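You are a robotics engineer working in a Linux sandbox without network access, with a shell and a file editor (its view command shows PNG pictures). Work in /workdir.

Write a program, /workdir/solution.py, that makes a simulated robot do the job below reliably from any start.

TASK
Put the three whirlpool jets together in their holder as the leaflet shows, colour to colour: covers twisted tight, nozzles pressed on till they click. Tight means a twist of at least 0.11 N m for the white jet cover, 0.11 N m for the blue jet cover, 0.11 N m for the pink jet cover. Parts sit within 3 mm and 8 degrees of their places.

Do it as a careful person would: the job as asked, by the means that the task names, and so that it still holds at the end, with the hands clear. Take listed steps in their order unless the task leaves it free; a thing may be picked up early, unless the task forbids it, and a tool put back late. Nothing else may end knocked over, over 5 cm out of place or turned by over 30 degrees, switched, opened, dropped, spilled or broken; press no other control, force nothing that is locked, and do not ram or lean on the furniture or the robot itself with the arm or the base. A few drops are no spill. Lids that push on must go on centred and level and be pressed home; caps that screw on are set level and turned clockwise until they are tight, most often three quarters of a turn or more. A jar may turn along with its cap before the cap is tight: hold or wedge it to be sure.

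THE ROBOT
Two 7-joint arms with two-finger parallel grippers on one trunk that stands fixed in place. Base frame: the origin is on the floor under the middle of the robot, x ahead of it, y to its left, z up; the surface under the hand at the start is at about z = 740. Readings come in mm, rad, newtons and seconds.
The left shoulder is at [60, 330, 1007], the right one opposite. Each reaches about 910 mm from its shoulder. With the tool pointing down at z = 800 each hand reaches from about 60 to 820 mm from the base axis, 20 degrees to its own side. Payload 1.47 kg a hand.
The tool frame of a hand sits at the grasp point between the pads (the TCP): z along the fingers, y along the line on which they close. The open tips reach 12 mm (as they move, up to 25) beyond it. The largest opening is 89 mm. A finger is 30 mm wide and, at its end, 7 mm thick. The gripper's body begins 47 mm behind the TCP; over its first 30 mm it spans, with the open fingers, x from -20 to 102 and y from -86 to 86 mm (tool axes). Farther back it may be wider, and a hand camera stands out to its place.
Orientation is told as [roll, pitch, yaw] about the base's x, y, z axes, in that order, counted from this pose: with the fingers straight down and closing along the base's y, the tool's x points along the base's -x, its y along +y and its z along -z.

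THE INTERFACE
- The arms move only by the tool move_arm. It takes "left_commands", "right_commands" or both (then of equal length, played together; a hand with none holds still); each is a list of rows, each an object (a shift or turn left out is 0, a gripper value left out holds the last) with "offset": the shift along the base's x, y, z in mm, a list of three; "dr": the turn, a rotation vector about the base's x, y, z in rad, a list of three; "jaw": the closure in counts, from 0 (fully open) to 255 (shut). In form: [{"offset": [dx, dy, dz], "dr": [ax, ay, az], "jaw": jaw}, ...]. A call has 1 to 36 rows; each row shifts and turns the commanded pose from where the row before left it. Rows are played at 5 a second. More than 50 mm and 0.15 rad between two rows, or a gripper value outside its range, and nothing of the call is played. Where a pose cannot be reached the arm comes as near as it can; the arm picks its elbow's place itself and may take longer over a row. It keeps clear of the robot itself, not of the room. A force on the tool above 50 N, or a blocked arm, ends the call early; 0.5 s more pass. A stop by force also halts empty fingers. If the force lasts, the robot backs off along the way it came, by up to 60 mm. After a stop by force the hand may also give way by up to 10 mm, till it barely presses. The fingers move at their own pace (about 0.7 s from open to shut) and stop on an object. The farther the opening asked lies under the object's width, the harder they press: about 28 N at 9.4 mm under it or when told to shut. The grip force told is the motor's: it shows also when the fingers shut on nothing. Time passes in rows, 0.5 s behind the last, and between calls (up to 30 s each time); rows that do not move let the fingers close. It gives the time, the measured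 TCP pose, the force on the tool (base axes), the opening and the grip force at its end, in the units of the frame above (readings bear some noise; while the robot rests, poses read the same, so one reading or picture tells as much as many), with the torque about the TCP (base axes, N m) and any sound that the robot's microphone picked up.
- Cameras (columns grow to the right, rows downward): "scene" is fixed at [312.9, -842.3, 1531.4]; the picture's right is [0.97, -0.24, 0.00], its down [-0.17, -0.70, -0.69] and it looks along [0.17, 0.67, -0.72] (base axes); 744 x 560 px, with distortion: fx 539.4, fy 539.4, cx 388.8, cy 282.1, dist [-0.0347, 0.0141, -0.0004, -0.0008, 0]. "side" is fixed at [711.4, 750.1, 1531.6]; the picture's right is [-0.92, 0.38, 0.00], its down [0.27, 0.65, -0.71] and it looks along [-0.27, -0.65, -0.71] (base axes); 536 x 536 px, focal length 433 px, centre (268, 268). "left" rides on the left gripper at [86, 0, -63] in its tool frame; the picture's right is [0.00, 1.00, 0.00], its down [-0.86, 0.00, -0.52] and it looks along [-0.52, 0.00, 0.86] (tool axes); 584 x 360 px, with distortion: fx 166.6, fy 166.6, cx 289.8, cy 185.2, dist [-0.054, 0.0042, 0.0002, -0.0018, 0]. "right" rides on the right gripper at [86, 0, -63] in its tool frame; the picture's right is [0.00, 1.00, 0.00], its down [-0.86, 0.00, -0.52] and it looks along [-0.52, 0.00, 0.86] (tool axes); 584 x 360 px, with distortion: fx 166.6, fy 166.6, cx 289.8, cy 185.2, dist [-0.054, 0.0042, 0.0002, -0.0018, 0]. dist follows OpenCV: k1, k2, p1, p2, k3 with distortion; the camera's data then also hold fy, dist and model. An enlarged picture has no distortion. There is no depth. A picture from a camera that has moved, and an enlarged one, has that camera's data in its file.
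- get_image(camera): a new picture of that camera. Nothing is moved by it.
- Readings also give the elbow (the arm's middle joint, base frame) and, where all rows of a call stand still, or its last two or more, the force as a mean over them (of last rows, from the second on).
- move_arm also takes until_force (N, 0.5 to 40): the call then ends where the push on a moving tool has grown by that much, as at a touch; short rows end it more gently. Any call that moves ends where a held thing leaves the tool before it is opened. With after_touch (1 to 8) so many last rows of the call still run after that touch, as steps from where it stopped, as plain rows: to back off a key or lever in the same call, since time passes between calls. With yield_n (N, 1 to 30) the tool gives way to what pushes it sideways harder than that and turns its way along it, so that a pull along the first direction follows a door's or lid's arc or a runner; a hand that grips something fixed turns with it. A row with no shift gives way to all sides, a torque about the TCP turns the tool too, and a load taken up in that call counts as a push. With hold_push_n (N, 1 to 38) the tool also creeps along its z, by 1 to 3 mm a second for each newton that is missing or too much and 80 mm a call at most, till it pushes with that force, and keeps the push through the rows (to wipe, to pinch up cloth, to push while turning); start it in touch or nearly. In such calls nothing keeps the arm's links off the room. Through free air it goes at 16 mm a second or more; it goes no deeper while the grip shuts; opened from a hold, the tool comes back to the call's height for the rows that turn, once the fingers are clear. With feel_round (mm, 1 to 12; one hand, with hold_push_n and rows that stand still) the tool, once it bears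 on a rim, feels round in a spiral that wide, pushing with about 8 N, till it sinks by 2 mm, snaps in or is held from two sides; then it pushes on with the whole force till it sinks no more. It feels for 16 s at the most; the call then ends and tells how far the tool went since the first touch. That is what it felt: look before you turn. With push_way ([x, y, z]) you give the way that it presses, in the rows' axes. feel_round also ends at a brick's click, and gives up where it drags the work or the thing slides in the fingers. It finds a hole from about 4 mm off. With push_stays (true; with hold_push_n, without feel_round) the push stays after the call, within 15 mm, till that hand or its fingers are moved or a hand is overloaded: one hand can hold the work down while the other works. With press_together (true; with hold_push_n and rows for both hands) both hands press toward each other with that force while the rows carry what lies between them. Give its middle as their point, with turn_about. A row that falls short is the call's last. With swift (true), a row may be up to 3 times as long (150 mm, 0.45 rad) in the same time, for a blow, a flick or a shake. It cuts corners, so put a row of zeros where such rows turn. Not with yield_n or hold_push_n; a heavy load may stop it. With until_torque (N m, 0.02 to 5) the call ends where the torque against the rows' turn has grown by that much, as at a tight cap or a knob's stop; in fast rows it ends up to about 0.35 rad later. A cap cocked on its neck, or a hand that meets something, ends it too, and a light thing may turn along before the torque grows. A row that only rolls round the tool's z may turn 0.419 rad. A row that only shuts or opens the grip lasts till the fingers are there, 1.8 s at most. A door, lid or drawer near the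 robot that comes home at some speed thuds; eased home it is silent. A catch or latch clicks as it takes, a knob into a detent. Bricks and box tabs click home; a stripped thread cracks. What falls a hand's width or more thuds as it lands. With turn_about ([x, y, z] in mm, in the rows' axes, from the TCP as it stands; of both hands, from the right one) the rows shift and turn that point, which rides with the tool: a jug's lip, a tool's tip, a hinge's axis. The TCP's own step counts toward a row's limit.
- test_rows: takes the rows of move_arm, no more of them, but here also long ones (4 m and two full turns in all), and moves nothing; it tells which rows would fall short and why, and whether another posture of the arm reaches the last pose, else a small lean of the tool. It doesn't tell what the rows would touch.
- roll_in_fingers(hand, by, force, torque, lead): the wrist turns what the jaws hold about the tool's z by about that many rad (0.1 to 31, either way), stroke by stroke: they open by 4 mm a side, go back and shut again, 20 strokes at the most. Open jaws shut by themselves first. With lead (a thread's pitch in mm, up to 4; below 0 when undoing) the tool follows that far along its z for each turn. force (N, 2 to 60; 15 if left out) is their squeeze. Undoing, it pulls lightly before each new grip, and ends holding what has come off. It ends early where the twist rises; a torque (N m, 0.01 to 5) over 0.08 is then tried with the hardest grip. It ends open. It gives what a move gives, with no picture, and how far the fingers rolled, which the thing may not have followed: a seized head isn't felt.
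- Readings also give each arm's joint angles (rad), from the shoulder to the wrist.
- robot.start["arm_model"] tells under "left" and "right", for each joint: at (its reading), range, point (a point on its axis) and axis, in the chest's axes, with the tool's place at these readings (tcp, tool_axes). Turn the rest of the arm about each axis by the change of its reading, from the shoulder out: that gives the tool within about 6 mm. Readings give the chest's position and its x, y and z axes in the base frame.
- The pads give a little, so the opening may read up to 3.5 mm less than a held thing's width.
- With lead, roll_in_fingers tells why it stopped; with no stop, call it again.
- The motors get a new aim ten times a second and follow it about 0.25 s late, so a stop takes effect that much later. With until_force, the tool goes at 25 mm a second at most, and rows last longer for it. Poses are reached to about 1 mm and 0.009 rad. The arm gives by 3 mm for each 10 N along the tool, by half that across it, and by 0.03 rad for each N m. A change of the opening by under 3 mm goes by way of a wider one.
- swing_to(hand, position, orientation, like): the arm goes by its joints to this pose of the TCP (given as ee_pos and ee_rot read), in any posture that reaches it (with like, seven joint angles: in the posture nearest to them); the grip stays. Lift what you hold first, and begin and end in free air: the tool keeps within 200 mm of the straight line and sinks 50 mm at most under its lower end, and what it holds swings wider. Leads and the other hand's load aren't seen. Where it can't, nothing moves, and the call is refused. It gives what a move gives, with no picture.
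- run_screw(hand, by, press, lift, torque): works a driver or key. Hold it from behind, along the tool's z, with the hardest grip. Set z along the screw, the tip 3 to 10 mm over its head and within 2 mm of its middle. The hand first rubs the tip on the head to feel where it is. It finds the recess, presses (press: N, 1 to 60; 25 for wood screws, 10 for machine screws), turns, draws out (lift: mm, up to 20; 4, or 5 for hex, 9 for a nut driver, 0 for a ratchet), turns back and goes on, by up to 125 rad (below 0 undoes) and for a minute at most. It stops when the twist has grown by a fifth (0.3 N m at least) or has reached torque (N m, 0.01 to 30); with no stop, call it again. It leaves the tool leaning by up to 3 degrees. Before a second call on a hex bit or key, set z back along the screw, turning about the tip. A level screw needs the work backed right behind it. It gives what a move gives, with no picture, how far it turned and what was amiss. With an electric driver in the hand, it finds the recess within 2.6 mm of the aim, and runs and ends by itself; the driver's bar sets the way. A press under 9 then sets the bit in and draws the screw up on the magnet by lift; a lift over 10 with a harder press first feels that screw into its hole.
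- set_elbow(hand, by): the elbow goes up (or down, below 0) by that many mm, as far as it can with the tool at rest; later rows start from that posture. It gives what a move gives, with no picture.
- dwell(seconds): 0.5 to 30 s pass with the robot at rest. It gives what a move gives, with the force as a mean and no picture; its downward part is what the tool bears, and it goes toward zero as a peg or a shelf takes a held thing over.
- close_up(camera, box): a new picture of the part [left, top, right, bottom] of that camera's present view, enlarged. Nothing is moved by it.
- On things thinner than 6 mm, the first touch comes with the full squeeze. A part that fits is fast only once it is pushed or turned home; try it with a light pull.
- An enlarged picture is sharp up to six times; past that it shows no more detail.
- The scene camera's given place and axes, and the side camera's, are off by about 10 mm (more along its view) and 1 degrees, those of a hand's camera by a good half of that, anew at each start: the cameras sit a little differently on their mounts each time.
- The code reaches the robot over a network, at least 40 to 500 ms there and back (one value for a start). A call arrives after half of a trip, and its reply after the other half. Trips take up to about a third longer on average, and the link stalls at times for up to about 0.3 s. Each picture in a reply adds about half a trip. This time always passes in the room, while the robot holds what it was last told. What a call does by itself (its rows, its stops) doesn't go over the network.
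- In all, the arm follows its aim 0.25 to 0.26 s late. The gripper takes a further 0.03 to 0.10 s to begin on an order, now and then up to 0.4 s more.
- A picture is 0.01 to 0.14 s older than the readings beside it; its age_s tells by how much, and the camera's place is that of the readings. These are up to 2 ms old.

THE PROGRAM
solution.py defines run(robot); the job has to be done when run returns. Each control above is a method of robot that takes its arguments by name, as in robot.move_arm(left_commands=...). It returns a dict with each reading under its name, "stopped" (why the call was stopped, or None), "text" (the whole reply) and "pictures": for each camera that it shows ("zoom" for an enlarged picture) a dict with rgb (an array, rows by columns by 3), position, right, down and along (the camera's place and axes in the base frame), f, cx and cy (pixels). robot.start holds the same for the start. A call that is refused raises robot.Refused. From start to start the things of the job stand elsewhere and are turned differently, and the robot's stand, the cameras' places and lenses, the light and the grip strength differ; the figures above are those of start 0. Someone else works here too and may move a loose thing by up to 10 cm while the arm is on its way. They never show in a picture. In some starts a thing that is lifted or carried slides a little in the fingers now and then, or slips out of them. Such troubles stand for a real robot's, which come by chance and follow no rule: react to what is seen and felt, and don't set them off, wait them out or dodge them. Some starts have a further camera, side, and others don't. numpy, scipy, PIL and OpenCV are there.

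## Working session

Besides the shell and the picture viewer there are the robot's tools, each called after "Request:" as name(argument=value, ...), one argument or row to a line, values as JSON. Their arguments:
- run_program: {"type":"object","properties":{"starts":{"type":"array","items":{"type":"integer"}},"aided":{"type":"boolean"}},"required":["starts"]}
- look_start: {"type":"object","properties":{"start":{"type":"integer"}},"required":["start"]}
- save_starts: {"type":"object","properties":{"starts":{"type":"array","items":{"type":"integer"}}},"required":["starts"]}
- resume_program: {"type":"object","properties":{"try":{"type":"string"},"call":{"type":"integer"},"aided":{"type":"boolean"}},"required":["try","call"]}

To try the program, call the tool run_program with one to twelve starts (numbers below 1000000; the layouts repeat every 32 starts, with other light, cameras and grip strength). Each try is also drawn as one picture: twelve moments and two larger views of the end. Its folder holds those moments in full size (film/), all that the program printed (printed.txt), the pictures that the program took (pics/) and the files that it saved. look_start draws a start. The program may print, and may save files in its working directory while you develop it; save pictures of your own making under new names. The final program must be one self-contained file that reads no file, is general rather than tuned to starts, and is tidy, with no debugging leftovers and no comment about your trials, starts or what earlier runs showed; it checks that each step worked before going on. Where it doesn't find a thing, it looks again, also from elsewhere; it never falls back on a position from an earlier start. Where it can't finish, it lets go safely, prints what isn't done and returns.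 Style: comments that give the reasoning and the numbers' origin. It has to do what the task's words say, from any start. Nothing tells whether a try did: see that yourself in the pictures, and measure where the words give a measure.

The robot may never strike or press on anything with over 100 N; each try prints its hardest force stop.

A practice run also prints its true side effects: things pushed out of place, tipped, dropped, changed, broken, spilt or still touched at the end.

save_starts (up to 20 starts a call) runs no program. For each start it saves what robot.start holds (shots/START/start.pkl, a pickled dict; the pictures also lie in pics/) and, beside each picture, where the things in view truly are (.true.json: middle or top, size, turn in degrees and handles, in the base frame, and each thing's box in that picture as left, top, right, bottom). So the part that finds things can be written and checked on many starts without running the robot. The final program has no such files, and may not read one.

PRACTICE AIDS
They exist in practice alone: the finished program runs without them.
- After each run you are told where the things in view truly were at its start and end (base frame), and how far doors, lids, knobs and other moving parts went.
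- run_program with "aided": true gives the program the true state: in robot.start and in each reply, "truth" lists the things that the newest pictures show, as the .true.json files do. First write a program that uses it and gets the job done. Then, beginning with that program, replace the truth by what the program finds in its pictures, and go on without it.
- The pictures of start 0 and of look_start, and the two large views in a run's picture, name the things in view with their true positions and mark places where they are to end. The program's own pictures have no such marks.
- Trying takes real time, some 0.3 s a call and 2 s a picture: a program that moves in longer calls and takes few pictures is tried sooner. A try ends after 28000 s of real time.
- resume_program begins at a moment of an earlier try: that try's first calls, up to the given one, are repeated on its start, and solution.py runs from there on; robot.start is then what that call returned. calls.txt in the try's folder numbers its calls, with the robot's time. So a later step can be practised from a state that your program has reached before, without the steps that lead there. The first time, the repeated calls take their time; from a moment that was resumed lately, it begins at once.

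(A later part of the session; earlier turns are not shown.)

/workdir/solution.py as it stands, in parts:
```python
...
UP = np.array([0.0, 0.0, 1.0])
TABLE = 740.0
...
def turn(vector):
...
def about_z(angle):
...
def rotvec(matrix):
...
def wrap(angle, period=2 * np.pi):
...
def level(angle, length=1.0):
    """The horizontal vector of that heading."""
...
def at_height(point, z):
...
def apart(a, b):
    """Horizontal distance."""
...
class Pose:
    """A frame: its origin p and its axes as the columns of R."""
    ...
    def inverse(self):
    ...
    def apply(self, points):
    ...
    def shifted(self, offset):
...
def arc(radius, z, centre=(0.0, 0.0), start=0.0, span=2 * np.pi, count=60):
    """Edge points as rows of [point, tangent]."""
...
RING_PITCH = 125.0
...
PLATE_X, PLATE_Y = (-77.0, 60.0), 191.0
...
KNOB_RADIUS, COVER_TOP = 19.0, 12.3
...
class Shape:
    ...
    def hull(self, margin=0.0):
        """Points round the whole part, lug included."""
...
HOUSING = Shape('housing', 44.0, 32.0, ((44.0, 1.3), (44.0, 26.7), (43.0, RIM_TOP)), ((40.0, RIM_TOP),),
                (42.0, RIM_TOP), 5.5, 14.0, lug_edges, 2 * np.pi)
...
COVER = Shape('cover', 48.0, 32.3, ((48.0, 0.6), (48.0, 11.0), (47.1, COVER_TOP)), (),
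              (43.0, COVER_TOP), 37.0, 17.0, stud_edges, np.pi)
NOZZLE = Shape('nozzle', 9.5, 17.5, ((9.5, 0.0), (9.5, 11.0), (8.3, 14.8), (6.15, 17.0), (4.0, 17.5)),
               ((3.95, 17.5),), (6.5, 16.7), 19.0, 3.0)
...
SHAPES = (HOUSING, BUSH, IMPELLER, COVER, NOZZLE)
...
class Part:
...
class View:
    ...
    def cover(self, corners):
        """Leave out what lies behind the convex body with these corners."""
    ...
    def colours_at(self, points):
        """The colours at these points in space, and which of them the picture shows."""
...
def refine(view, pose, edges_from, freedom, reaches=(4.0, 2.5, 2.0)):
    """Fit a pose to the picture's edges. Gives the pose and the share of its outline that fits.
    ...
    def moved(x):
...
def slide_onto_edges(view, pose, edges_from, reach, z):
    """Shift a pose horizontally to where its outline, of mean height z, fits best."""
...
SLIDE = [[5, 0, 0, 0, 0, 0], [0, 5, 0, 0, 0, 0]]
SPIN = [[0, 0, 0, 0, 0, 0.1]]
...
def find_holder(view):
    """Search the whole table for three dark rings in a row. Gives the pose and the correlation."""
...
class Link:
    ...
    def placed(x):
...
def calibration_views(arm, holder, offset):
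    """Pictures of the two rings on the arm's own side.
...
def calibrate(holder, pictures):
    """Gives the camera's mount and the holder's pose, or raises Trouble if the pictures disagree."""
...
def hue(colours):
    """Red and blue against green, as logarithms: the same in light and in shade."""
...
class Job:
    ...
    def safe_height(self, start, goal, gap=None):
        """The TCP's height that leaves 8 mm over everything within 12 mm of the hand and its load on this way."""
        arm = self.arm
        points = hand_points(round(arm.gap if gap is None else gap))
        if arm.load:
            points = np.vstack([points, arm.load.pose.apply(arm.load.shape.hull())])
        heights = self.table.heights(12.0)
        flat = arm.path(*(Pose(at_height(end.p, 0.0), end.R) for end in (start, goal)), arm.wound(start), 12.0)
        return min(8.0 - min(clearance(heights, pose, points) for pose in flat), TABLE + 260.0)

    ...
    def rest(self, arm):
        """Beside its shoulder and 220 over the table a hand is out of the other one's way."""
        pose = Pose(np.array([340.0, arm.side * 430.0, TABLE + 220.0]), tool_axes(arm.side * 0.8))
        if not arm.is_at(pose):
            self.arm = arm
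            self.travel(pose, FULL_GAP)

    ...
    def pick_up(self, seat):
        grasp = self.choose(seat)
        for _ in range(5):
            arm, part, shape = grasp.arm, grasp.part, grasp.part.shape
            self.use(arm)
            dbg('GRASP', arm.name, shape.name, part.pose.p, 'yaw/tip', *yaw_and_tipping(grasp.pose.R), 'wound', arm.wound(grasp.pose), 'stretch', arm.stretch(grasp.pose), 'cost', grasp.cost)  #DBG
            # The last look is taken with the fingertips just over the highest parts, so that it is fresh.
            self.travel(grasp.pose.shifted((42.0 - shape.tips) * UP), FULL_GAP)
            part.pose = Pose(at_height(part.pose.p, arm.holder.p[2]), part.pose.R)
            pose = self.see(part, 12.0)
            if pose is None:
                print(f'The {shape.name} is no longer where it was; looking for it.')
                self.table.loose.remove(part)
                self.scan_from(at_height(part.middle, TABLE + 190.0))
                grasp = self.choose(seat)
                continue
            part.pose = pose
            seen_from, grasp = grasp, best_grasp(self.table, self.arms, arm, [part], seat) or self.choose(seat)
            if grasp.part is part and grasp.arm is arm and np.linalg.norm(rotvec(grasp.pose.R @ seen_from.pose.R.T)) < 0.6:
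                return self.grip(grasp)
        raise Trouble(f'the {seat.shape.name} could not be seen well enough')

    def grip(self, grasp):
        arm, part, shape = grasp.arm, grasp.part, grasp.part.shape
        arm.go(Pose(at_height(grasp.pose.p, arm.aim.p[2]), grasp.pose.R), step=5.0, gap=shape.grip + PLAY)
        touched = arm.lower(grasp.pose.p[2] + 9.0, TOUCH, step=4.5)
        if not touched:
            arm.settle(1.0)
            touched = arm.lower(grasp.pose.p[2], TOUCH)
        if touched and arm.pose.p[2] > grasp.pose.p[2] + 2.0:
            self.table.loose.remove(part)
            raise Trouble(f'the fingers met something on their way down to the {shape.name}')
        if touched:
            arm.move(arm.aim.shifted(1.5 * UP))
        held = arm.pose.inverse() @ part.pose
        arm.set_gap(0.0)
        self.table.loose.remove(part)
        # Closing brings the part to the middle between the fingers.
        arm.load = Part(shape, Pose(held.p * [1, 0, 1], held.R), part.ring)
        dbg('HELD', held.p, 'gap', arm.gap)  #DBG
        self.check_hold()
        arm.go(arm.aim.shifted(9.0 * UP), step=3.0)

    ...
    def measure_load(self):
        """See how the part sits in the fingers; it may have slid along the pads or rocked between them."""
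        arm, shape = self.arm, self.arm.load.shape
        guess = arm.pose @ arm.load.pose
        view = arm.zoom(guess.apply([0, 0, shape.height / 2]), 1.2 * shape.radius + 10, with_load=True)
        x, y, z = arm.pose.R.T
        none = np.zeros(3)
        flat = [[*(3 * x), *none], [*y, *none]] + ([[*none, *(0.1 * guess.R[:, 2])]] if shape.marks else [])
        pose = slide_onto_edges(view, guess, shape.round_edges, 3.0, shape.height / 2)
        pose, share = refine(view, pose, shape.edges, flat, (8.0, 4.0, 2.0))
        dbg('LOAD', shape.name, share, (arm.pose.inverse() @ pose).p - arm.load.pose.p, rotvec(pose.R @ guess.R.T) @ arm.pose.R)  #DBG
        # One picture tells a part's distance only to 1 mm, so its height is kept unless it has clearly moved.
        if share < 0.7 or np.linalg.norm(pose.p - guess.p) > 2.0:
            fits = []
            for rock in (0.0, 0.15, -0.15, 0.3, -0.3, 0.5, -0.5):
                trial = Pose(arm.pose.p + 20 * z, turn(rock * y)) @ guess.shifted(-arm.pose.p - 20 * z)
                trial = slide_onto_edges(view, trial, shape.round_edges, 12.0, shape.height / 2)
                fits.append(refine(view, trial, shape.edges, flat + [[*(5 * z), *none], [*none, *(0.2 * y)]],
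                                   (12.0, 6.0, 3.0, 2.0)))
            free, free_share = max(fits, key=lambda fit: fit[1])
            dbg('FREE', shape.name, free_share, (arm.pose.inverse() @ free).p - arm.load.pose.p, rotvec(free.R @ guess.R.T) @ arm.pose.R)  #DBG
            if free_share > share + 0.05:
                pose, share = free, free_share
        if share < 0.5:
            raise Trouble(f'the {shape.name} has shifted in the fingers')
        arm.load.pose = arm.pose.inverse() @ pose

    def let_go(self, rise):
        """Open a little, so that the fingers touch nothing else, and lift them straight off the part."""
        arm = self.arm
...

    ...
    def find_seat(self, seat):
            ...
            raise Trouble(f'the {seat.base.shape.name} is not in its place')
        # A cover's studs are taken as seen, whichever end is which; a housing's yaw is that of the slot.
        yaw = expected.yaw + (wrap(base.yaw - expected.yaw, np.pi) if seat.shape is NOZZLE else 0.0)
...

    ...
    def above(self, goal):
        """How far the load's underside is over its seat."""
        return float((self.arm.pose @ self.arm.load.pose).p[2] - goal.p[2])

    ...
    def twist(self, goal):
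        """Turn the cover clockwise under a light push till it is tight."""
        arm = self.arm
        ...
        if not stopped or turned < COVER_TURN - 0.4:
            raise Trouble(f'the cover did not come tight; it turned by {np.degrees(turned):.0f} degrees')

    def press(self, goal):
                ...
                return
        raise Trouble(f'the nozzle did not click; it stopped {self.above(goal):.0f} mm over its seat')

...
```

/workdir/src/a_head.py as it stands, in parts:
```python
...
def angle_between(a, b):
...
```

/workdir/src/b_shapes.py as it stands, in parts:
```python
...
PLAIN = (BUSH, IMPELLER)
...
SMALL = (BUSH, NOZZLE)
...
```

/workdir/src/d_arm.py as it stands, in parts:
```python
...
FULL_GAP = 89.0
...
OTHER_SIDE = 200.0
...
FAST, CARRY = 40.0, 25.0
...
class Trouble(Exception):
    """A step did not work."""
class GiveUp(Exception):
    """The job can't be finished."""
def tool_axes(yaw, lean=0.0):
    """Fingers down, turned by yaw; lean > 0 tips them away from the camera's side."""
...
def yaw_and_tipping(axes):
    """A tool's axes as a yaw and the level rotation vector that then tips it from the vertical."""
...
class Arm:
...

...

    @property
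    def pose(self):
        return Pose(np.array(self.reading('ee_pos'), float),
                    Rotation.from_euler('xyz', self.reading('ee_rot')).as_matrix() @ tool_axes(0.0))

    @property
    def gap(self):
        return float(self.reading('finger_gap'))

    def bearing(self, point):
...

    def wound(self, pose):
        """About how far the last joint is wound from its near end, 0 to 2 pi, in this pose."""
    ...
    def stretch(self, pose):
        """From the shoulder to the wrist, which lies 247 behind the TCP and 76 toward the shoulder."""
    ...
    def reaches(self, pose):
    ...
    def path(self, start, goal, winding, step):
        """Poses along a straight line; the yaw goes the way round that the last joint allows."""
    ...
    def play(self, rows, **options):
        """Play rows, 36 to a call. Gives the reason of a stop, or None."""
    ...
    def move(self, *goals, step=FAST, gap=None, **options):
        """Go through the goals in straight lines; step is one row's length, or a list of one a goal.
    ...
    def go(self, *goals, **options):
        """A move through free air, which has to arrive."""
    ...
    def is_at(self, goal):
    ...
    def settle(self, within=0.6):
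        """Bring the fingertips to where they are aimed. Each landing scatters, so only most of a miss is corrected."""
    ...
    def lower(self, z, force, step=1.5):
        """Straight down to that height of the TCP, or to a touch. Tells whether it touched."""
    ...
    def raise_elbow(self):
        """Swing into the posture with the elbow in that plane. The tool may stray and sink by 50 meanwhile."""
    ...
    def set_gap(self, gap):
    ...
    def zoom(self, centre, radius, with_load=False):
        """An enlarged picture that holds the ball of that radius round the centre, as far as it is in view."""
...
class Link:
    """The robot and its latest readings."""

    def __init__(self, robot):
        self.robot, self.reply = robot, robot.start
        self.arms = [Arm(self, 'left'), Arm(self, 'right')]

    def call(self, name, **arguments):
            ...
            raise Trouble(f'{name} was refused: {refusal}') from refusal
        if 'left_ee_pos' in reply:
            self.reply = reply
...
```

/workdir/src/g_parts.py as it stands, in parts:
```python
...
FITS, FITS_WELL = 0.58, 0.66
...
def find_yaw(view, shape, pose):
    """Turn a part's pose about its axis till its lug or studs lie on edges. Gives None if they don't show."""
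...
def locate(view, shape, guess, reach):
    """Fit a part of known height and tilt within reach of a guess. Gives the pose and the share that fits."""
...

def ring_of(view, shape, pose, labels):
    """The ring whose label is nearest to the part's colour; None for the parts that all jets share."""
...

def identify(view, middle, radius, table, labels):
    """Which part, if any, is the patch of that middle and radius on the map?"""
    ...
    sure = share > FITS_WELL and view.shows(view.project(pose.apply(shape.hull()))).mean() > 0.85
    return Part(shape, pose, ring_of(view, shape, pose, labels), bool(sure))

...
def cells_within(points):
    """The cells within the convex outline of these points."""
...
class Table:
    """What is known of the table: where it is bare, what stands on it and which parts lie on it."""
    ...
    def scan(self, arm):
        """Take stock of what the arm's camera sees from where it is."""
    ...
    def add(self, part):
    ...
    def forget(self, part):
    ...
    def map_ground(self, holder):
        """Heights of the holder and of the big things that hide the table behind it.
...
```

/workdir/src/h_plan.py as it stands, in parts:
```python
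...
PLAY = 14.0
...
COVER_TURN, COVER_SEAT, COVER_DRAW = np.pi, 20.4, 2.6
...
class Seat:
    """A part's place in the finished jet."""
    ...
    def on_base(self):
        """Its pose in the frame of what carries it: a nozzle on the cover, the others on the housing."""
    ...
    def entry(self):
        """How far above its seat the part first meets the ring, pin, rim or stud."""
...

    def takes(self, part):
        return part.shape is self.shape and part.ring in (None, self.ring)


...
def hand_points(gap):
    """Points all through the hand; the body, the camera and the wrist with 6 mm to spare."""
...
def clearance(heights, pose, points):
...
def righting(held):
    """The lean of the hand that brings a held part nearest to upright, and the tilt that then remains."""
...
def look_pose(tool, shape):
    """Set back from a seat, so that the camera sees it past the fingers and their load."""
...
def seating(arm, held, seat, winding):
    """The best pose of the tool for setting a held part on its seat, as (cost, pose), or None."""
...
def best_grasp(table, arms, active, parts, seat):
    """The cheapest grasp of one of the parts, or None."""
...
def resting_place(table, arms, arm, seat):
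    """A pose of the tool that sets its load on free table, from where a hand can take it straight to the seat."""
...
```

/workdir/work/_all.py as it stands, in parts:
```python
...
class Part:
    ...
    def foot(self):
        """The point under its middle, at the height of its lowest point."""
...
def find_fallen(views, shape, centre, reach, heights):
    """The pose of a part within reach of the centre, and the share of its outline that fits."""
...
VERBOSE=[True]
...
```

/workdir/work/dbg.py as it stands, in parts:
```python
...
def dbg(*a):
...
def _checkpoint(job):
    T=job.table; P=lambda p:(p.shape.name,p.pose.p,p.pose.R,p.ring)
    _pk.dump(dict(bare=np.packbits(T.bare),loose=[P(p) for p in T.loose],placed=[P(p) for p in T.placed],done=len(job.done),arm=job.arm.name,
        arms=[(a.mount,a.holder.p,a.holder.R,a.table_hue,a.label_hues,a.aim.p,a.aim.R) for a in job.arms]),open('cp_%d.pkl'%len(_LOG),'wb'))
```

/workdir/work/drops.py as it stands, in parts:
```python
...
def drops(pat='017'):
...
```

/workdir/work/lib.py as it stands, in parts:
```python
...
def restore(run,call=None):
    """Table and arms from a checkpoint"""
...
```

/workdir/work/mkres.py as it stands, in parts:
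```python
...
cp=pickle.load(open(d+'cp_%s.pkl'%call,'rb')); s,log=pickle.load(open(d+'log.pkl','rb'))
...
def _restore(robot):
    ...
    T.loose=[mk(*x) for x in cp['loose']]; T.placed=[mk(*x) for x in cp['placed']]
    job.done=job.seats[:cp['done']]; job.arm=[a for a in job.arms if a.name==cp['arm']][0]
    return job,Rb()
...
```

```bash
cd /workdir; cat > src/i_job.py <<'E'
# ----------------------------------------------------------------------------------------------
# The hands: moving about, looking, taking hold and letting go
# ----------------------------------------------------------------------------------------------

# A touch: well above the force readings' noise of 1 N, and gentle on the parts.
TOUCH = 8.0
# The last look at a part is taken with the fingertips this high, just over the highest parts.
HOVER = 42.0


def upright(pose, z):
    return Pose(at_height(pose.p, z), about_z(pose.yaw))


class Hands:
    def __init__(self, robot):
        self.link = Link(robot)
        self.arms = self.link.arms
        self.table = Table()
        self.arm = self.arms[0]     # the arm at work; the other one rests

    def safe_height(self, start, goal, gap=None):
        """The TCP's height that leaves 8 mm over everything within 12 mm of the hand and its load on this way."""
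        arm = self.arm
        points = hand_points(round(arm.gap if gap is None else gap))
        if arm.load:
            points = np.vstack([points, arm.load.pose.apply(arm.load.shape.hull())])
        heights = self.table.heights(12.0)
        flat = arm.path(*(Pose(at_height(end.p, 0.0), end.R) for end in (start, goal)), arm.wound(start), 12.0)
        return min(8.0 - min(clearance(heights, pose, points) for pose in flat), TABLE + 260.0)

    def clear_of_things(self, pose, gap):
        """The pose, raised as far as need be."""
        return Pose(at_height(pose.p, max(pose.p[2], self.safe_height(pose, pose, gap))), pose.R)

    def cross(self, goal, gap=None):
        """Up, across and down to a pose. A load is kept low, so that it has no long fall if it slips out."""
        arm = self.arm
        z = self.safe_height(arm.aim, goal, gap)
        raised, over = (Pose(at_height(end.p, max(end.p[2], z)), end.R) for end in (arm.aim, goal))
        pace = CARRY if arm.load else FAST
        if raised.p[2] > arm.aim.p[2] + 1:
            arm.go(raised, step=pace / 2)
        arm.go(over, goal, step=(pace, pace / 2), gap=gap)
        self.check_hold()

    def mend_posture(self):
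        """Bring the elbow back up. Tells whether the hand was moved for that.

        The elbow drifts sideways as the hand turns. From 0.7 rad on, the shoulder can flip over as
        the hand moves in or out, and then runs into its stop.
        """
        arm = self.arm
        if arm.swivel > 1.3:
            open_air = np.array([450.0, arm.side * 280.0, TABLE + 240.0])
            self.cross(Pose(open_air, tool_axes(arm.bearing(open_air) + arm.side * np.clip(arm.winding, 1.0, 5.0))))
        elif arm.swivel > 0.6 and not arm.load:
            raised = self.clear_of_things(arm.aim.shifted(-50.0 * UP), None).shifted(50.0 * UP)
            if not arm.reaches(raised):
                return False
            arm.go(raised)
        else:
            return False
        arm.raise_elbow()
        return True

    def travel(self, goal, gap=None):
        self.mend_posture()
        self.cross(goal, gap)
        if self.mend_posture():
            self.cross(goal)

    def rest(self, arm):
        """Beside its shoulder and 220 over the table a hand is out of the other one's way."""
        pose = Pose(np.array([340.0, arm.side * 430.0, TABLE + 220.0]), tool_axes(arm.side * 0.8))
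        if not arm.is_at(pose):
            self.arm = arm
            self.travel(pose, FULL_GAP)

    def use(self, arm):
        for other in self.arms:
            if other is not arm:
                self.rest(other)
        self.arm = arm

    def hover(self, point, lean=0.0):
        """Bring the open hand to a point, or as near to it as the arm gets, with the camera looking outward."""
        arm = self.arm
        point = np.array([point[0], arm.side * max(arm.side * point[1], 10.0 - OTHER_SIDE), point[2]])
        pose = Pose(point, tool_axes(arm.bearing(point) + arm.side * 0.35, lean))
        for _ in range(60):
            if arm.reaches(pose):
                return self.travel(self.clear_of_things(pose, FULL_GAP), FULL_GAP)
            pose = pose.shifted(level(arm.bearing(point), -10.0 if arm.stretch(pose) > 400 else 10.0))
        raise Trouble(f'the {arm.name} hand cannot get over the place')

    def scan_from(self, point, lean=0.0):
        self.hover(point, lean)
        self.table.scan(self.arm)

    def survey(self, arm, shift=0.0):
        """Scan the arm's half of the table. A picture reaches from 160 before the hand to 290 past it."""
        self.use(arm)
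        for x, y, lean in ((540, 140, 0.0), (370, 140, 0.0), (370, 420, 0.0), (540, 420, 0.0),
                           (720, 420, 0.25), (700, 140, 0.25)):
            self.scan_from(np.array([x + shift, arm.holder.p[1] + arm.side * (y + shift), TABLE + 205.0]), lean)

    def see(self, part, reach):
        """A new look at a part of known place. Gives it as seen, or None if it isn't within reach of there."""
        shape = part.shape
        view = self.arm.zoom(part.middle, 1.2 * shape.radius + reach + 3)
        for other in self.table.placed:
            if other.shape is NOZZLE and apart(other.middle, part.middle) > 10:
                view.cover(other.pose.apply(NOZZLE.hull(1.0)))
        pose, share = locate(view, shape, part.pose, reach)
        dbg('SEE', shape.name, share, 'moved', pose.p - part.pose.p, 'yaw', np.degrees(wrap(pose.yaw - part.pose.yaw, shape.period or 7)), 'ring', part.ring, ring_of([view], Part(shape, pose), self.arm.label_hues))  #DBG
        if share < FITS:
            return None
        return Part(shape, pose, ring_of([view], Part(shape, pose), self.arm.label_hues), share > FITS_WELL)

    def hunt(self, shape, centre, reach):
        """Look from three sides for parts of this shape that lie in any way within reach of a place, and note them."""
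        self.use(min(self.arms, key=lambda arm: apart(arm.shoulder, centre) - 100.0 * (arm is self.arm)))
        arm, centre, views = self.arm, at_height(centre, TABLE + 15.0), []
        # The camera rides 86 behind the hand, so these places put it round the centre, 190 over the table.
        for ahead, aside in ((-10.0, 0.0), (55.0, 55.0), (55.0, -55.0)):
            self.hover(centre + about_z(arm.bearing(centre)) @ [ahead, aside, 100.0])
            views.append(arm.zoom(centre, reach + shape.radius + 5.0))
        found = []
        for _ in range(3):
            pose, share = find_fallen(views, shape, centre, reach, self.table.heights(0.0))
            dbg('HUNT', shape.name, centre, reach, share)  #DBG
            if share < FITS_WELL:
                break
            part = Part(shape, pose, fallen=True)
            part.ring = ring_of(views, part, arm.label_hues)
            self.table.add(part)
            found.append(part)
        return found

    def grip(self, grasp):
        """Come down round a part, close on it and lift it off."""
        arm, part, shape = grasp.arm, grasp.part, grasp.part.shape
        self.table.forget(part)
        self.table.failed.append(grasp.pose)
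        arm.go(Pose(at_height(grasp.pose.p, arm.aim.p[2]), grasp.pose.R), step=5.0, gap=grasp.gap)
        if grasp.gap < shape.grip + PLAY:
            arm.settle()
        touched = arm.lower(grasp.pose.p[2] + 9.0, TOUCH, step=4.5)
        if not touched:
            arm.settle(1.0)
            touched = arm.lower(grasp.pose.p[2], TOUCH)
        if touched and arm.pose.p[2] > grasp.pose.p[2] + 2.0:
            raise Trouble(f'the fingers met something on their way down to the {shape.name}')
        if touched:
            arm.move(arm.aim.shifted(1.5 * UP))
        held = arm.pose.inverse() @ part.pose
        arm.set_gap(0.0)
        dbg('HELD', held.p, 'gap', arm.gap)  #DBG
        if not is_about(arm.gap, shape.grip):
            raise Trouble(f'the fingers closed to {arm.gap:.0f} mm, which is not the {shape.name}')
        self.table.failed.pop()
        # Closing brings the part to the middle between the fingers.
        middle = Part(shape, held).middle if part.fallen else held.p
        arm.load, arm.width = Part(shape, held.shifted([0.0, -middle[1], 0.0]), part.ring, fallen=part.fallen), arm.gap
        arm.go(arm.aim.shifted(9.0 * UP), step=3.0)

    def check_hold(self):
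        arm = self.arm
        if arm.load and not is_about(arm.gap, arm.width):
            raise Trouble(f'the {arm.load.shape.name} has slipped (the gap is now {arm.gap:.0f} mm)')

    def measure_load(self):
        """See how the part sits in the fingers; it may have slid along the pads or rocked between them."""
        arm, shape = self.arm, self.arm.load.shape
        self.check_hold()
        guess = arm.pose @ arm.load.pose
        view = arm.zoom(Part(shape, guess).middle, 1.2 * shape.radius + 10, with_load=True)
        x, y, z = arm.pose.R.T
        none = np.zeros(3)
        flat = [[*(3 * x), *none], [*y, *none]] + ([[*none, *(0.1 * guess.R[:, 2])]] if shape.marks else [])
        pose = slide_onto_edges(view, guess, shape.round_edges, 3.0, shape.height / 2)
        if shape is HOUSING:
            # It can turn about its pin between the pads.
            pose = find_yaw(view, shape, pose) or pose
        pose, share = refine([view], pose, shape.edges, flat, (8.0, 4.0, 2.0))
        dbg('LOAD', shape.name, share, (arm.pose.inverse() @ pose).p - arm.load.pose.p, rotvec(pose.R @ guess.R.T) @ arm.pose.R)  #DBG
        # One picture tells a part's distance only to 1 mm, so its height is kept unless it has clearly moved.
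        if share < 0.7 or np.linalg.norm(pose.p - guess.p) > 2.0:
            fits = []
            for rock in (0.0, 0.15, -0.15, 0.3, -0.3, 0.5, -0.5):
                trial = Pose(arm.pose.p + 20 * z, turn(rock * y)) @ guess.shifted(-arm.pose.p - 20 * z)
                trial = slide_onto_edges(view, trial, shape.round_edges, 12.0, shape.height / 2)
                fits.append(refine([view], trial, shape.edges, flat + [[*(5 * z), *none], [*none, *(0.2 * y)]],
                                   (12.0, 6.0, 3.0, 2.0)))
            free, free_share = max(fits, key=lambda fit: fit[1])
            dbg('FREE', shape.name, free_share, (arm.pose.inverse() @ free).p - arm.load.pose.p, rotvec(free.R @ guess.R.T) @ arm.pose.R)  #DBG
            if free_share > share + 0.05:
                pose, share = free, free_share
        if share < 0.5:
            raise Trouble(f'the {shape.name} has shifted in the fingers')
        arm.load.pose = arm.pose.inverse() @ pose

    def let_go(self, rise):
        """Open a little, so that the fingers touch nothing else, and lift them straight off the part."""
        arm = self.arm
        arm.set_gap(arm.gap + 10.0)
        arm.load = None
        arm.go(arm.aim.shifted(12.0 * UP), arm.aim.shifted(rise * UP), step=(4.0, 10.0))

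    def put_down(self, seat):
        """Set the load on the table, as upright as the hand can lean. Tells whether its place is then known."""
        arm, load = self.arm, self.arm.load
        tool = resting_place(self.table, self.arms, arm, seat)
        dbg('REST', (tool @ load.pose).p, 'lean/tilt', *righting(load.pose))  #DBG
        self.travel(tool.shifted((25.0 if load.fallen else 14.0) * UP))
        arm.lower(tool.p[2] - 4.0, TOUCH / 2)
        self.check_hold()
        pose = arm.pose @ load.pose
        dbg('SET', pose.p, arm.pose.p[2] - tool.p[2])  #DBG
        if arm.pose.p[2] > tool.p[2] + 6.0 and not load.fallen:
            self.table.bare &= ~cells_within(pose.apply(load.shape.hull()))
            raise Trouble(f'the {load.shape.name} touched before it was down on the table')
        self.let_go(HOVER - load.shape.tips)
        if pose.tilt < 0.15:
            self.table.add(Part(load.shape, upright(pose, arm.holder.p[2]), load.ring))
        return pose.tilt < 0.15

    def back_off(self):
        """After a step that failed: find out whether the hand still holds its part, and lift it clear."""
        arm = self.arm
        if arm.load:
            arm.set_gap(0.0)
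            # Empty fingers close to under 1 mm; the thinnest thing that is held, the pin, is 5 thick.
            arm.load.fallen, arm.width = True, arm.gap
            if arm.gap < 2.5:
                arm.load = None
        if not arm.load:
            arm.set_gap(arm.gap + 10.0)
        arm.move(arm.aim.shifted(10.0 * UP), arm.aim.shifted(45.0 * UP), step=(3.0, 10.0))


def is_about(gap, width):
    """The pads give, so the gap may read up to 3.5 less than a part's width."""
    return -3.5 < gap - width < 2.5


E
cat > src/j_job.py <<'E'
# ----------------------------------------------------------------------------------------------
# The job
# ----------------------------------------------------------------------------------------------

# Twice the 0.11 N m that count as tight; the fingers hold 0.5.
TIGHT = 0.22
STILL = {'offset': [0.0, 0.0, 0.0]}


class Job(Hands):
    def __init__(self, robot):
        super().__init__(robot)
        # The seats that are still empty, in the leaflet's order: each step is done for all three jets.
        self.seats = [Seat(shape, ring, stud) for shape in SHAPES for ring in (2, 0, 1)
                      for stud in ((1, -1) if shape is NOZZLE else (0,))]

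    # Finding

    def set_up(self):
        holder, _ = max((find_holder(arm.lens) for arm in self.arms), key=lambda found: found[1])
        for arm in self.arms:
            self.use(arm)
            holder = self.measure_holder(holder)
            self.survey(arm)
        self.table.map_ground(holder)

    def measure_holder(self, guess):
        """Calibrate the working arm's camera on the holder. If that fails, the holder is sought anew from higher up."""
        arm = self.arm
        for offset in (0.0, 25.0, -15.0):
            try:
                if offset:
                    self.hover(np.array([430.0 + 2 * offset, arm.side * (80.0 - 2 * offset), TABLE + 290.0]))
                    guess, _ = find_holder(arm.look())
                arm.mount, arm.holder = calibrate(guess, calibration_views(arm, guess, offset))
                return arm.holder
            except Trouble as trouble:
                self.tell(trouble)
        raise GiveUp('the holder was not found')

    def lacks(self, seat):
        """Whether fewer parts of this seat's kind are known than are still needed."""
        return sum(map(seat.takes, self.table.loose)) < sum(other.kind == seat.kind for other in self.seats)

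    def hunt_round(self, seat, near, distance):
        """While a part is lacking, hunt for it at the strange patches on the table and on the holder, nearest first."""
        shape, holder = seat.shape, self.arm.holder
        places = [(middle, 15.0 + radius) for middle, radius in self.table.strange if radius < 2 * shape.radius + 6]
        # A part that leans on the plate's edge has its middle up to a radius beyond it.
        places += [(holder.apply([np.mean(PLATE_X), y, 0.0]), np.ptp(PLATE_X) / 2 + shape.radius + 10.0)
                   for y in (-RING_PITCH, 0.0, RING_PITCH)]
        for centre, reach in sorted(places, key=lambda place: apart(place[0], near) - 0.5 * place[1]):
            if self.lacks(seat) and apart(centre, near) < distance + reach:
                self.hunt(shape, centre, reach)

    def search(self, seat, near):
        """Look for a part that has gone from a place. One that was moved or has fallen lies within 200 of it."""
        if self.lacks(seat):
            self.scan_from(at_height(near, TABLE + 190.0))
            self.hunt_round(seat, near, 200.0)

    def wider_searches(self, seat):
        """Search the whole table again, pausing after each stage."""
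        yield
        for shift in (0.0, -70.0):
            for part in self.table.loose:
                part.sure = part.fallen or (part.sure and part.shape is not seat.shape)
            for arm in sorted(self.arms, key=lambda other: other is not self.arm):
                self.survey(arm, shift)
                self.table.map_ground(arm.holder)
                yield
            self.hunt_round(seat, self.arm.holder.p, np.inf)
            yield

    def choose(self, seat):
        """The best grasp of a part for this seat. A fallen one comes first, as it may lie in the way."""
        for _ in self.wider_searches(seat):
            parts = list(filter(seat.takes, self.table.loose))
            for some in ([part for part in parts if part.fallen], parts):
                grasp = best_grasp(self.table, self.arms, self.arm, some, seat)
                if grasp:
                    return grasp
        raise GiveUp(f'no {seat.shape.name} was found that a hand can take')

    def look_again(self, seat, part):
        """A part wasn't seen well where it was thought to stand: it has been moved, or it lies askew."""
        self.tell(f'the {part.shape.name} is not seen where it was')
        self.table.forget(part)
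        self.search(seat, part.middle)
        for other in filter(seat.takes, self.table.loose):
            if not other.fallen and apart(other.middle, part.middle) < 12:
                self.table.forget(other)
                self.hunt(part.shape, other.middle, 25.0)

    def pick_up(self, seat):
        grasp = self.choose(seat)
        for _ in range(6):
            arm, part, shape = grasp.arm, grasp.part, grasp.part.shape
            self.use(arm)
            dbg('GRASP', arm.name, shape.name, part.pose.p, 'yaw/tip', *yaw_and_tipping(grasp.pose.R), 'wound', arm.wound(grasp.pose), 'stretch', arm.stretch(grasp.pose), 'cost', grasp.cost, 'gap', grasp.gap, part.fallen)  #DBG
            over = grasp.pose.shifted((HOVER - shape.tips) * UP)
            if part.fallen:
                self.travel(self.clear_of_things(over, grasp.gap), grasp.gap)
                return self.grip(grasp)
            self.travel(self.clear_of_things(over, FULL_GAP), FULL_GAP)
            seen = self.see(Part(shape, upright(part.pose, arm.holder.p[2]), part.ring), 12.0)
            if not (seen and seen.sure):
                self.look_again(seat, part)
                grasp = self.choose(seat)
                continue
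            part.pose, part.ring = seen.pose, seen.ring
            seen_from = grasp
            grasp = best_grasp(self.table, self.arms, arm, filter(seat.takes, [part]), seat) or self.choose(seat)
            if grasp.part is part and grasp.arm is arm and angle_between(grasp.pose, seen_from.pose) < 0.6:
                return self.grip(grasp)
        raise Trouble(f'the {seat.shape.name} could not be seen well enough')

    # Assembling

    def find_seat(self, seat):
        """Look at what is to carry the part. Gives the seat's pose, or None if that isn't seen in its place."""
        arm = self.arm
        nominal = seat.pose(arm.holder)
        if seat.shape is HOUSING:
            view = arm.zoom(nominal.apply([10.0, 0.0, 0.0]), 75.0)
            holder, share = refine([view], arm.holder, holder_edges, SLIDE + SPIN, (6.0, 3.0, 2.0))
            dbg('RING', share, seat.pose(holder).p - nominal.p, holder.yaw)  #DBG
            return seat.pose(holder) if share > FITS else None
        expected = seat.base.pose(arm.holder)
        base = self.see(Part(seat.base.shape, expected, seat.ring), 4.0)
        if base is None:
            return None
        # A cover's studs are taken as seen, whichever end is which; a housing's yaw is that of the slot.
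        yaw = expected.yaw + (wrap(base.pose.yaw - expected.yaw, np.pi) if seat.shape is NOZZLE else 0.0)
        return Pose(base.pose.p, about_z(yaw)) @ seat.on_base()

    def approach(self, seat):
        """Bring the load to 10 mm over its entry. Gives the pose in which it is to end."""
        arm, shape = self.arm, seat.shape
        tool = seating(arm, arm.load.pose, seat, arm.winding)[1]
        look = look_pose(tool, shape)
        z = self.safe_height(look, tool)
        for higher in (4.0, 30.0):
            self.travel(Pose(at_height(look.p, z + higher), look.R))
            target = self.find_seat(seat)
            if target:
                break
        else:
            raise Trouble(f'the seat of the {shape.name} is not seen as it should be')
        yaw = (tool @ arm.load.pose).yaw
        if shape.period:
            yaw = target.yaw + shape.period * round(wrap(yaw - target.yaw) / shape.period)
        goal = Pose(target.p, about_z(yaw))
        tool = goal @ arm.load.pose.inverse()
        arm.go(Pose(at_height(tool.p, z), tool.R), tool.shifted((seat.entry + 10.0) * UP), step=(12.0, 5.0))
        return goal

    def above(self, goal):
        """How far the load's underside is over its seat."""
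        return float((self.arm.pose @ self.arm.load.pose).p[2] - goal.p[2])

    def enter(self, seat, goal, force, past):
        """Line the load up as it sits in the fingers now, and lower it till it bears or is so far past its seat."""
        arm = self.arm
        if self.above(goal) < seat.entry + 7.0:
            arm.go(arm.aim.shifted((seat.entry + 10.0 - self.above(goal)) * UP), step=3.0)
        self.measure_load()
        arm.go((goal @ arm.load.pose.inverse()).shifted((seat.entry + 3.0) * UP), step=1.5)
        arm.settle()
        dbg('LINED', (arm.pose @ arm.load.pose).p - goal.p)  #DBG
        arm.lower(arm.pose.p[2] - self.above(goal) - past, force)
        dbg('SUNK', (arm.pose @ arm.load.pose).p - goal.p, self.link.reply.get('heard'))  #DBG
        self.check_hold()

    def feel_in(self, seat, goal):
        """If the load bears on the top of its pin, rim or stud, feel round for the way in."""
        arm = self.arm
        if self.above(goal) > seat.entry - 2.0:
            arm.play([STILL] * 3, hold_push_n=TOUCH, feel_round=4.0)
            arm.aim = arm.pose
            dbg('FELT', (arm.pose @ arm.load.pose).p - goal.p)  #DBG
            self.check_hold()

    def sink(self, seat, goal, home):
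        """Lower the load onto its seat. It has to come within home of it."""
        # A housing that stops short lies on its lug, beside the slot. The slot leaves 0.02 rad to each side.
        for angle in (0.0, 0.025, -0.025, 0.05, -0.05) if seat.shape is HOUSING else (0.0, 0.0):
            self.enter(seat, Pose(goal.p, about_z(angle) @ goal.R), TOUCH, 3.0)
            # Held by its pin, a housing would only rock under a push.
            if seat.shape is not HOUSING:
                self.feel_in(seat, goal)
            if self.above(goal) < home:
                return
        raise Trouble(f'the {seat.shape.name} stopped {self.above(goal):.0f} mm over its seat')

    def twist(self, goal):
        """Turn the cover clockwise under a light push till it is tight."""
        arm = self.arm
        start = yaw_and_tipping(arm.pose.R)[0]
        options = dict(hold_push_n=6.0, turn_about=((goal.p - arm.pose.p) * [1, 1, 0]).tolist())
        # The twist begins to grow after 2.4 rad. From there the rows are short, so that the stop is gentle.
        stopped = (arm.play([{'dr': [0, 0, -0.13]}] * 18, until_torque=TIGHT, **options)
                   or arm.play([{'dr': [0, 0, -0.035]}] * 34, until_torque=TIGHT, **options))
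        arm.aim = arm.pose
        turned = (start - yaw_and_tipping(arm.pose.R)[0] + 0.5) % (2 * np.pi) - 0.5
        dbg('TWIST', stopped, turned, self.above(goal))  #DBG
        self.check_hold()
        if 'torque' not in str(stopped) or turned < COVER_TURN - 0.4:
            # Undone again, or the housing would come up with it.
            rows = int(turned / 0.13) + 1
            arm.play([{'dr': [0, 0, turned / rows]}] * rows, **dict(options, hold_push_n=2.0))
            arm.aim = arm.pose
            raise Trouble(f'the cover did not come tight; it turned by {np.degrees(turned):.0f} degrees')

    def press(self, seat, goal):
        """Press a nozzle home. Tells whether it was heard to click, which takes about 9 N."""
        arm = self.arm
        for feel in (False, True):
            # The arm gives under the push, so it is aimed well past the seat.
            self.enter(seat, goal, 15.0, 9.0)
            if 'snap' in self.link.heard:
                return True
            if feel:
                self.feel_in(seat, goal)
            if self.above(goal) < seat.entry - 2.0:
                arm.lower(arm.pose.p[2] - self.above(goal) - 9.0, 10.0)
            # One that is down may be fast without having been heard; lifting it would lift the jet.
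            if 'snap' in self.link.heard or self.above(goal) < 1.5:
                return 'snap' in self.link.heard
        raise Trouble(f'the nozzle did not click; it stopped {self.above(goal):.0f} mm over its seat')

    def is_seated(self, part):
        """Whether a part that was let go is seen on its seat. One picture may deceive, so a no is checked with three."""
        seen = self.see(part, 4.0)
        if seen and apart(seen.middle, part.middle) < 3.0:
            return True
        for other in self.hunt(part.shape, part.middle, 25.0):
            if np.linalg.norm(other.middle - part.middle) + part.shape.radius * other.pose.tilt < 3.5:
                self.table.forget(other)
                return True
        return False

    def assemble(self, seat):
        arm, shape = self.arm, seat.shape
        goal = self.approach(seat)
        self.link.heard = ''
        if shape is NOZZLE:
            is_fast = self.press(seat, goal)
        elif shape is COVER:
            self.sink(seat, goal, COVER_DRAW + 2.5)
            self.twist(goal)
            is_fast = True
        else:
            self.sink(seat, goal, 2.0 if shape is HOUSING else 2.5)
            is_fast = False
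        # Up till the fingertips are 15 over the jet.
        self.let_go(max(seat.entry, shape.height, COVER.height - COVER_TOP) + 15.0 - shape.tips)
        arm.go(arm.aim.shifted(15.0 * UP), gap=FULL_GAP, step=5.0)
        part = Part(shape, goal, seat.ring)
        if not is_fast and not self.is_seated(part):
            raise Trouble(f'the {shape.name} is not on its seat')
        self.table.placed.append(part)

    def fill(self, seat):
        """Get a part onto its seat. It may have to be set down on the way, or be found again after a mishap."""
        dbg('=====', seat.shape.name, seat.ring, seat.stud, len(_LOG)); _checkpoint(self)  #DBG
        mishap = None
        for _ in range(14):
            try:
                if mishap is not None:
                    self.back_off()
                    if not self.arm.load:
                        self.search(seat, mishap)
                mishap = None
                if not self.arm.load:
                    self.pick_up(seat)
                arm = self.arm
                if not arm.load.fallen and seating(arm, arm.load.pose, seat, 0.0):
                    return self.assemble(seat)
                if not self.put_down(seat):
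                    self.search(seat, arm.pose.p)
            except Trouble as trouble:
                self.tell(trouble)
                mishap = self.arm.pose.p if mishap is None else mishap
        raise GiveUp(f'the {seat.shape.name} could not be put on its seat')

    def work(self):
        self.set_up()
        while self.seats:
            self.fill(self.seats[0])
            self.seats.pop(0)

    def finish(self):
        """Set down whatever is still held, and take both hands clear of the table."""
        for arm in sorted(self.arms, key=lambda other: other is not self.arm):
            self.arm = arm
            try:
                if arm.load:
                    self.back_off()
                if arm.load:
                    self.put_down(self.seats[0])
            except Trouble as trouble:
                self.tell(trouble)
                # Then it is left where it first bears, straight below.
                if arm.load:
                    arm.lower(TABLE, TOUCH / 2)
            try:
                if arm.load:
                    self.let_go(HOVER)
                self.rest(arm)
            except Trouble as trouble:
                self.tell(trouble)

    def tell(self, news):
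        dbg('TROUBLE', news)  #DBG
        print(f'{self.link.reply["clock"]:.0f} s: {news}.')


def run(robot):
    job = Job(robot)
    try:
        job.work()
    except (GiveUp, Trouble) as reason:
        job.tell(f'giving up, as {reason}')
    job.finish()
    if job.seats:
        print('Not done:', ', '.join(f'{seat.shape.name} of jet {seat.ring + 1}' for seat in job.seats))
    else:
        print('All three jets are put together.')
E
python3 - <<'E'
def sub(p,a,b,n=1):
    s=open(p).read(); assert s.count(a)>=1,(p,a); assert n==0 or s.count(a)==n,(p,a,s.count(a)); open(p,'w').write(s.replace(a,b))
p='/workdir/src/g_parts.py'
s=open(p).read(); a=s.index('def ring_of'); b=s.index('def identify')
s=s[:a]+'''def ring_of(views, part, labels):
    """The ring whose label is nearest to the part's colour; None for a plain part."""
    if part.shape in PLAIN:
        return None
    # A small part fills the same place whichever way it lies, and is seen from above.
    skin = (Pose(part.foot) if part.shape in SMALL else part.pose).apply(arc(*part.shape.skin)[:, :3])
    colours, seen = map(np.concatenate, zip(*(view.colours_at(skin) for view in views)))
    colour = np.median(hue(colours[seen] if seen.any() else colours), axis=0)
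    return int(np.argmin(np.linalg.norm(labels - colour, axis=1)))


'''+s[b:]
s=s.replace("ring_of(view, shape, pose, labels), bool(sure))","ring_of([view], Part(shape, pose), labels), bool(sure))")
open(p,'w').write(s)
sub('/workdir/src/h_plan.py','''    def takes(self, part):
        return part.shape is self.shape and part.ring in (None, self.ring)
''','''    @property
    def kind(self):
        return self.shape, None if self.shape in PLAIN else self.ring

    def takes(self, part):
        return (part.shape, part.ring) == self.kind
''')
p='/workdir/src/d_arm.py'
sub(p,'''    """The robot and its latest readings."""''','''    """The robot, its latest readings and what it has heard."""''')
sub(p,"self.robot, self.reply = robot, robot.start\n","self.robot, self.reply, self.heard = robot, robot.start, ''\n")
sub(p,"""        if 'left_ee_pos' in reply:""","""        self.heard += str(reply.get('heard') or '')
        if 'left_ee_pos' in reply:""")
p='/workdir/work/dbg.py'
sub(p,"done=len(job.done)","done=18-len(job.seats)")
sub(p,"P=lambda p:(p.shape.name,p.pose.p,p.pose.R,p.ring)","P=lambda p:(p.shape.name,p.pose.p,p.pose.R,p.ring)")
sub('/workdir/work/mkres.py',"job.done=job.seats[:cp['done']];","job.seats=job.seats[cp['done']:];")
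E
grep -h "heard" runs/016_start35/debug.txt | cut -c1-400 | head -3; cat work/m5.py; bash work/build.sh m5.py; python3 -m pyflakes solution.py 2>&1 | head
```

```text
  #415 t886 l n15 {'until_force': 15.0} p[550.7, 163.1, 807.5] r[-0.005, -0.005, -1.569] F[-0.6, 0.2, -1.4] M-0.01 gap 18.6/23 j7 1.53 heard: snap | stopped in row 14 (left hand): the force on the tool changed by as much as was asked; the commanded pose now lies on the row's line, as far along as the tool got
  #443 t950 r n15 {'until_force': 15.0} p[551.0, 87.5, 806.7] r[0.003, 0.005, 1.572] F[-0.8, -0.3, -0.2] M0.02 gap 19.0/23 j7 2.19 heard: snap | stopped in row 15 (right hand): the force on the tool changed by as much as was asked; the commanded pose now lies on the row's line, as far along as the tool got
  #467 t1000 r n15 {'until_force': 15.0} p[550.6, -86.2, 807.1] r[0.005, 0.005, -1.574] F[-0.6, -0.4, 0.2] M-0.02 gap 19.0/23 j7 -1.11 heard: snap | stopped in row 15 (right hand): the force on the tool changed by as much as was asked; the commanded pose now lies on the row's line, as far along as the tool got
_run=run
def run(robot):
    try: _run(robot)
    finally: _save(robot)
1965 solution.py
python3.13: No module named pyflakes
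```

```bash
cd /workdir; python3 - <<'E'
def sub(p,a,b,n=1):
    s=open(p).read(); assert s.count(a)>=1,(p,a); assert n==0 or s.count(a)==n,(p,a,s.count(a)); open(p,'w').write(s.replace(a,b))
sub('src/i_job.py',"        self.table.failed.append(grasp.pose)\n","")
sub('src/i_job.py',"        self.table.failed.pop()\n","")
p='src/j_job.py'
s=open(p).read(); a=s.index("    def pick_up(self, seat):"); b=s.index("    # Assembling")
s=s[:a]+'''    def try_grasp(self, seat, grasp):
        """Go to a part, look at it once more and take it. If it lies otherwise than planned, gives a new grasp."""
        arm, part, shape = grasp.arm, grasp.part, grasp.part.shape
        dbg('GRASP', arm.name, shape.name, part.pose.p, 'yaw/tip', *yaw_and_tipping(grasp.pose.R), 'wound', arm.wound(grasp.pose), 'stretch', arm.stretch(grasp.pose), 'cost', grasp.cost, 'gap', grasp.gap, part.fallen)  #DBG
        self.use(arm)
        # A fallen part has just been seen from three sides. Wide open, the fingers hide less of a standing one.
        gap = grasp.gap if part.fallen else FULL_GAP
        self.travel(self.clear_of_things(grasp.pose.shifted((HOVER - shape.tips) * UP), gap), gap)
        if part.fallen:
            return self.grip(grasp)
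        seen = self.see(Part(shape, upright(part.pose, arm.holder.p[2]), part.ring), 12.0)
        if not (seen and seen.sure):
            self.look_again(seat, part)
            return self.choose(seat)
        part.pose, part.ring = seen.pose, seen.ring
        exact = best_grasp(self.table, self.arms, arm, filter(seat.takes, [part]), seat)
        if exact and exact.arm is arm and angle_between(exact.pose, grasp.pose) < 0.6:
            return self.grip(exact)
        return exact or self.choose(seat)

    def pick_up(self, seat):
        grasp = self.choose(seat)
        for _ in range(6):
            try:
                grasp = self.try_grasp(seat, grasp)
            except Trouble:
                self.table.failed.append(grasp.pose)
                raise
            if self.arm.load:
                return
        raise Trouble(f'the {seat.shape.name} could not be seen well enough')

'''+s[b:]
open(p,'w').write(s)
E
cat > work/t22.py <<'E'
import sys; sys.path.insert(0,'/workdir/work')
from drops import *
import _all
_all.VERBOSE[0]=False
D=drops(); F='/workdir/work/fallen.pkl'
def setup(k):
    r=D[k]; shape=[s for s in SHAPES if s.name==r['shape']][0]
    T,link=restore(r['run']); mk=lambda n,p,Rm,ring:Part([s for s in SHAPES if s.name==n][0],Pose(p,Rm),ring)
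    T.loose=[mk(*x) for x in r['loose']]; T.placed=[mk(*x) for x in r['placed']]
    return r,shape,T,link,[r['R'].view(c) for c in r['calls']]
def find(k):
    r,shape,T,link,V=setup(k); c,reach=(r['centre'],75.) if k not in(7,12) else (np.array({7:[568,-58,755.],12:[555,-16,755.]}[k]),15.)
    p,s=find_fallen(V,shape,c,reach,T.heights(0.)); return p.p,p.R
def one(k):
    r,shape,T,link,V=setup(k); part=Part(shape,Pose(*P[k]),fallen=True); arm=[a for a in link.arms if a.name==r['arm']][0]
    part.ring=ring_of(V,part,arm.label_hues); T.add(part); t0=time.time()
    seat=Seat(shape,part.ring or 0,1 if shape is NOZZLE else 0)
    g=best_grasp(T,link.arms,arm,[part],seat)
    txt='%d %s ring %s/%s tilt %.0f %.1fs '%(k,shape.name,part.ring,r['ring'],np.degrees(part.pose.tilt),time.time()-t0)
    if not g: return txt+'NO GRASP'
    held=g.pose.inverse()@part.pose; a=g.arm; a.load=Part(shape,held,part.ring,fallen=True); T.forget(part)
    link.reply=dict(link.reply); link.reply[a.name+'_ee_pos']=g.pose.p; link.reply[a.name+'_ee_rot']=Rotation.from_matrix(g.pose.R@tool_axes(0).T).as_euler('xyz')
    txt+='%s cost %.1f gap %.0f tip %.2f held %s righting %s '%(a.name,g.cost,g.gap,np.linalg.norm(yaw_and_tipping(g.pose.R)[1]),Part(shape,held).middle.round(1),np.round(righting(held),2))
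    t0=time.time(); tool=resting_place(T,link.arms,a,seat)
    return txt+'rest %s tilt %.2f %.1fs'%(Part(shape,tool@held).foot.round(),(tool@held).tilt,time.time()-t0)
from multiprocessing import Pool
if not os.path.exists(F):
    with Pool(2) as p: pickle.dump(p.map(find,range(len(D))),open(F,'wb'))
P=pickle.load(open(F,'rb'))
with Pool(2) as p: print('\n'.join(p.map(one,[int(x) for x in sys.argv[1:]] or range(len(D)))))
E
python3 work/t22.py
```

```text
multiprocessing.pool.RemoteTraceback: 
"""
Traceback (most recent call last):
  File "/workdir/work/t22.py", line 24, in one
    t0=time.time(); tool=resting_place(T,link.arms,a,seat)
                         ~~~~~~~~~~~~~^^^^^^^^^^^^^^^^^^^^
  File "/workdir/work/_all.py", line 1358, in resting_place
    raise Trouble('there is no free place to set the part down')
_all.Trouble: there is no free place to set the part down
"""

The above exception was the direct cause of the following exception:

Traceback (most recent call last):
  File "/workdir/work/t22.py", line 30, in <module>
    with Pool(2) as p: print('\n'.join(p.map(one,[int(x) for x in sys.argv[1:]] or range(len(D)))))
                                       ~~~~~^^^^^^^^^^^^^^^^^^^^^^^^^^^^^^^^^^^^^^^^^^^^^^^^^^^^^
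_all.Trouble: there is no free place to set the part down
```

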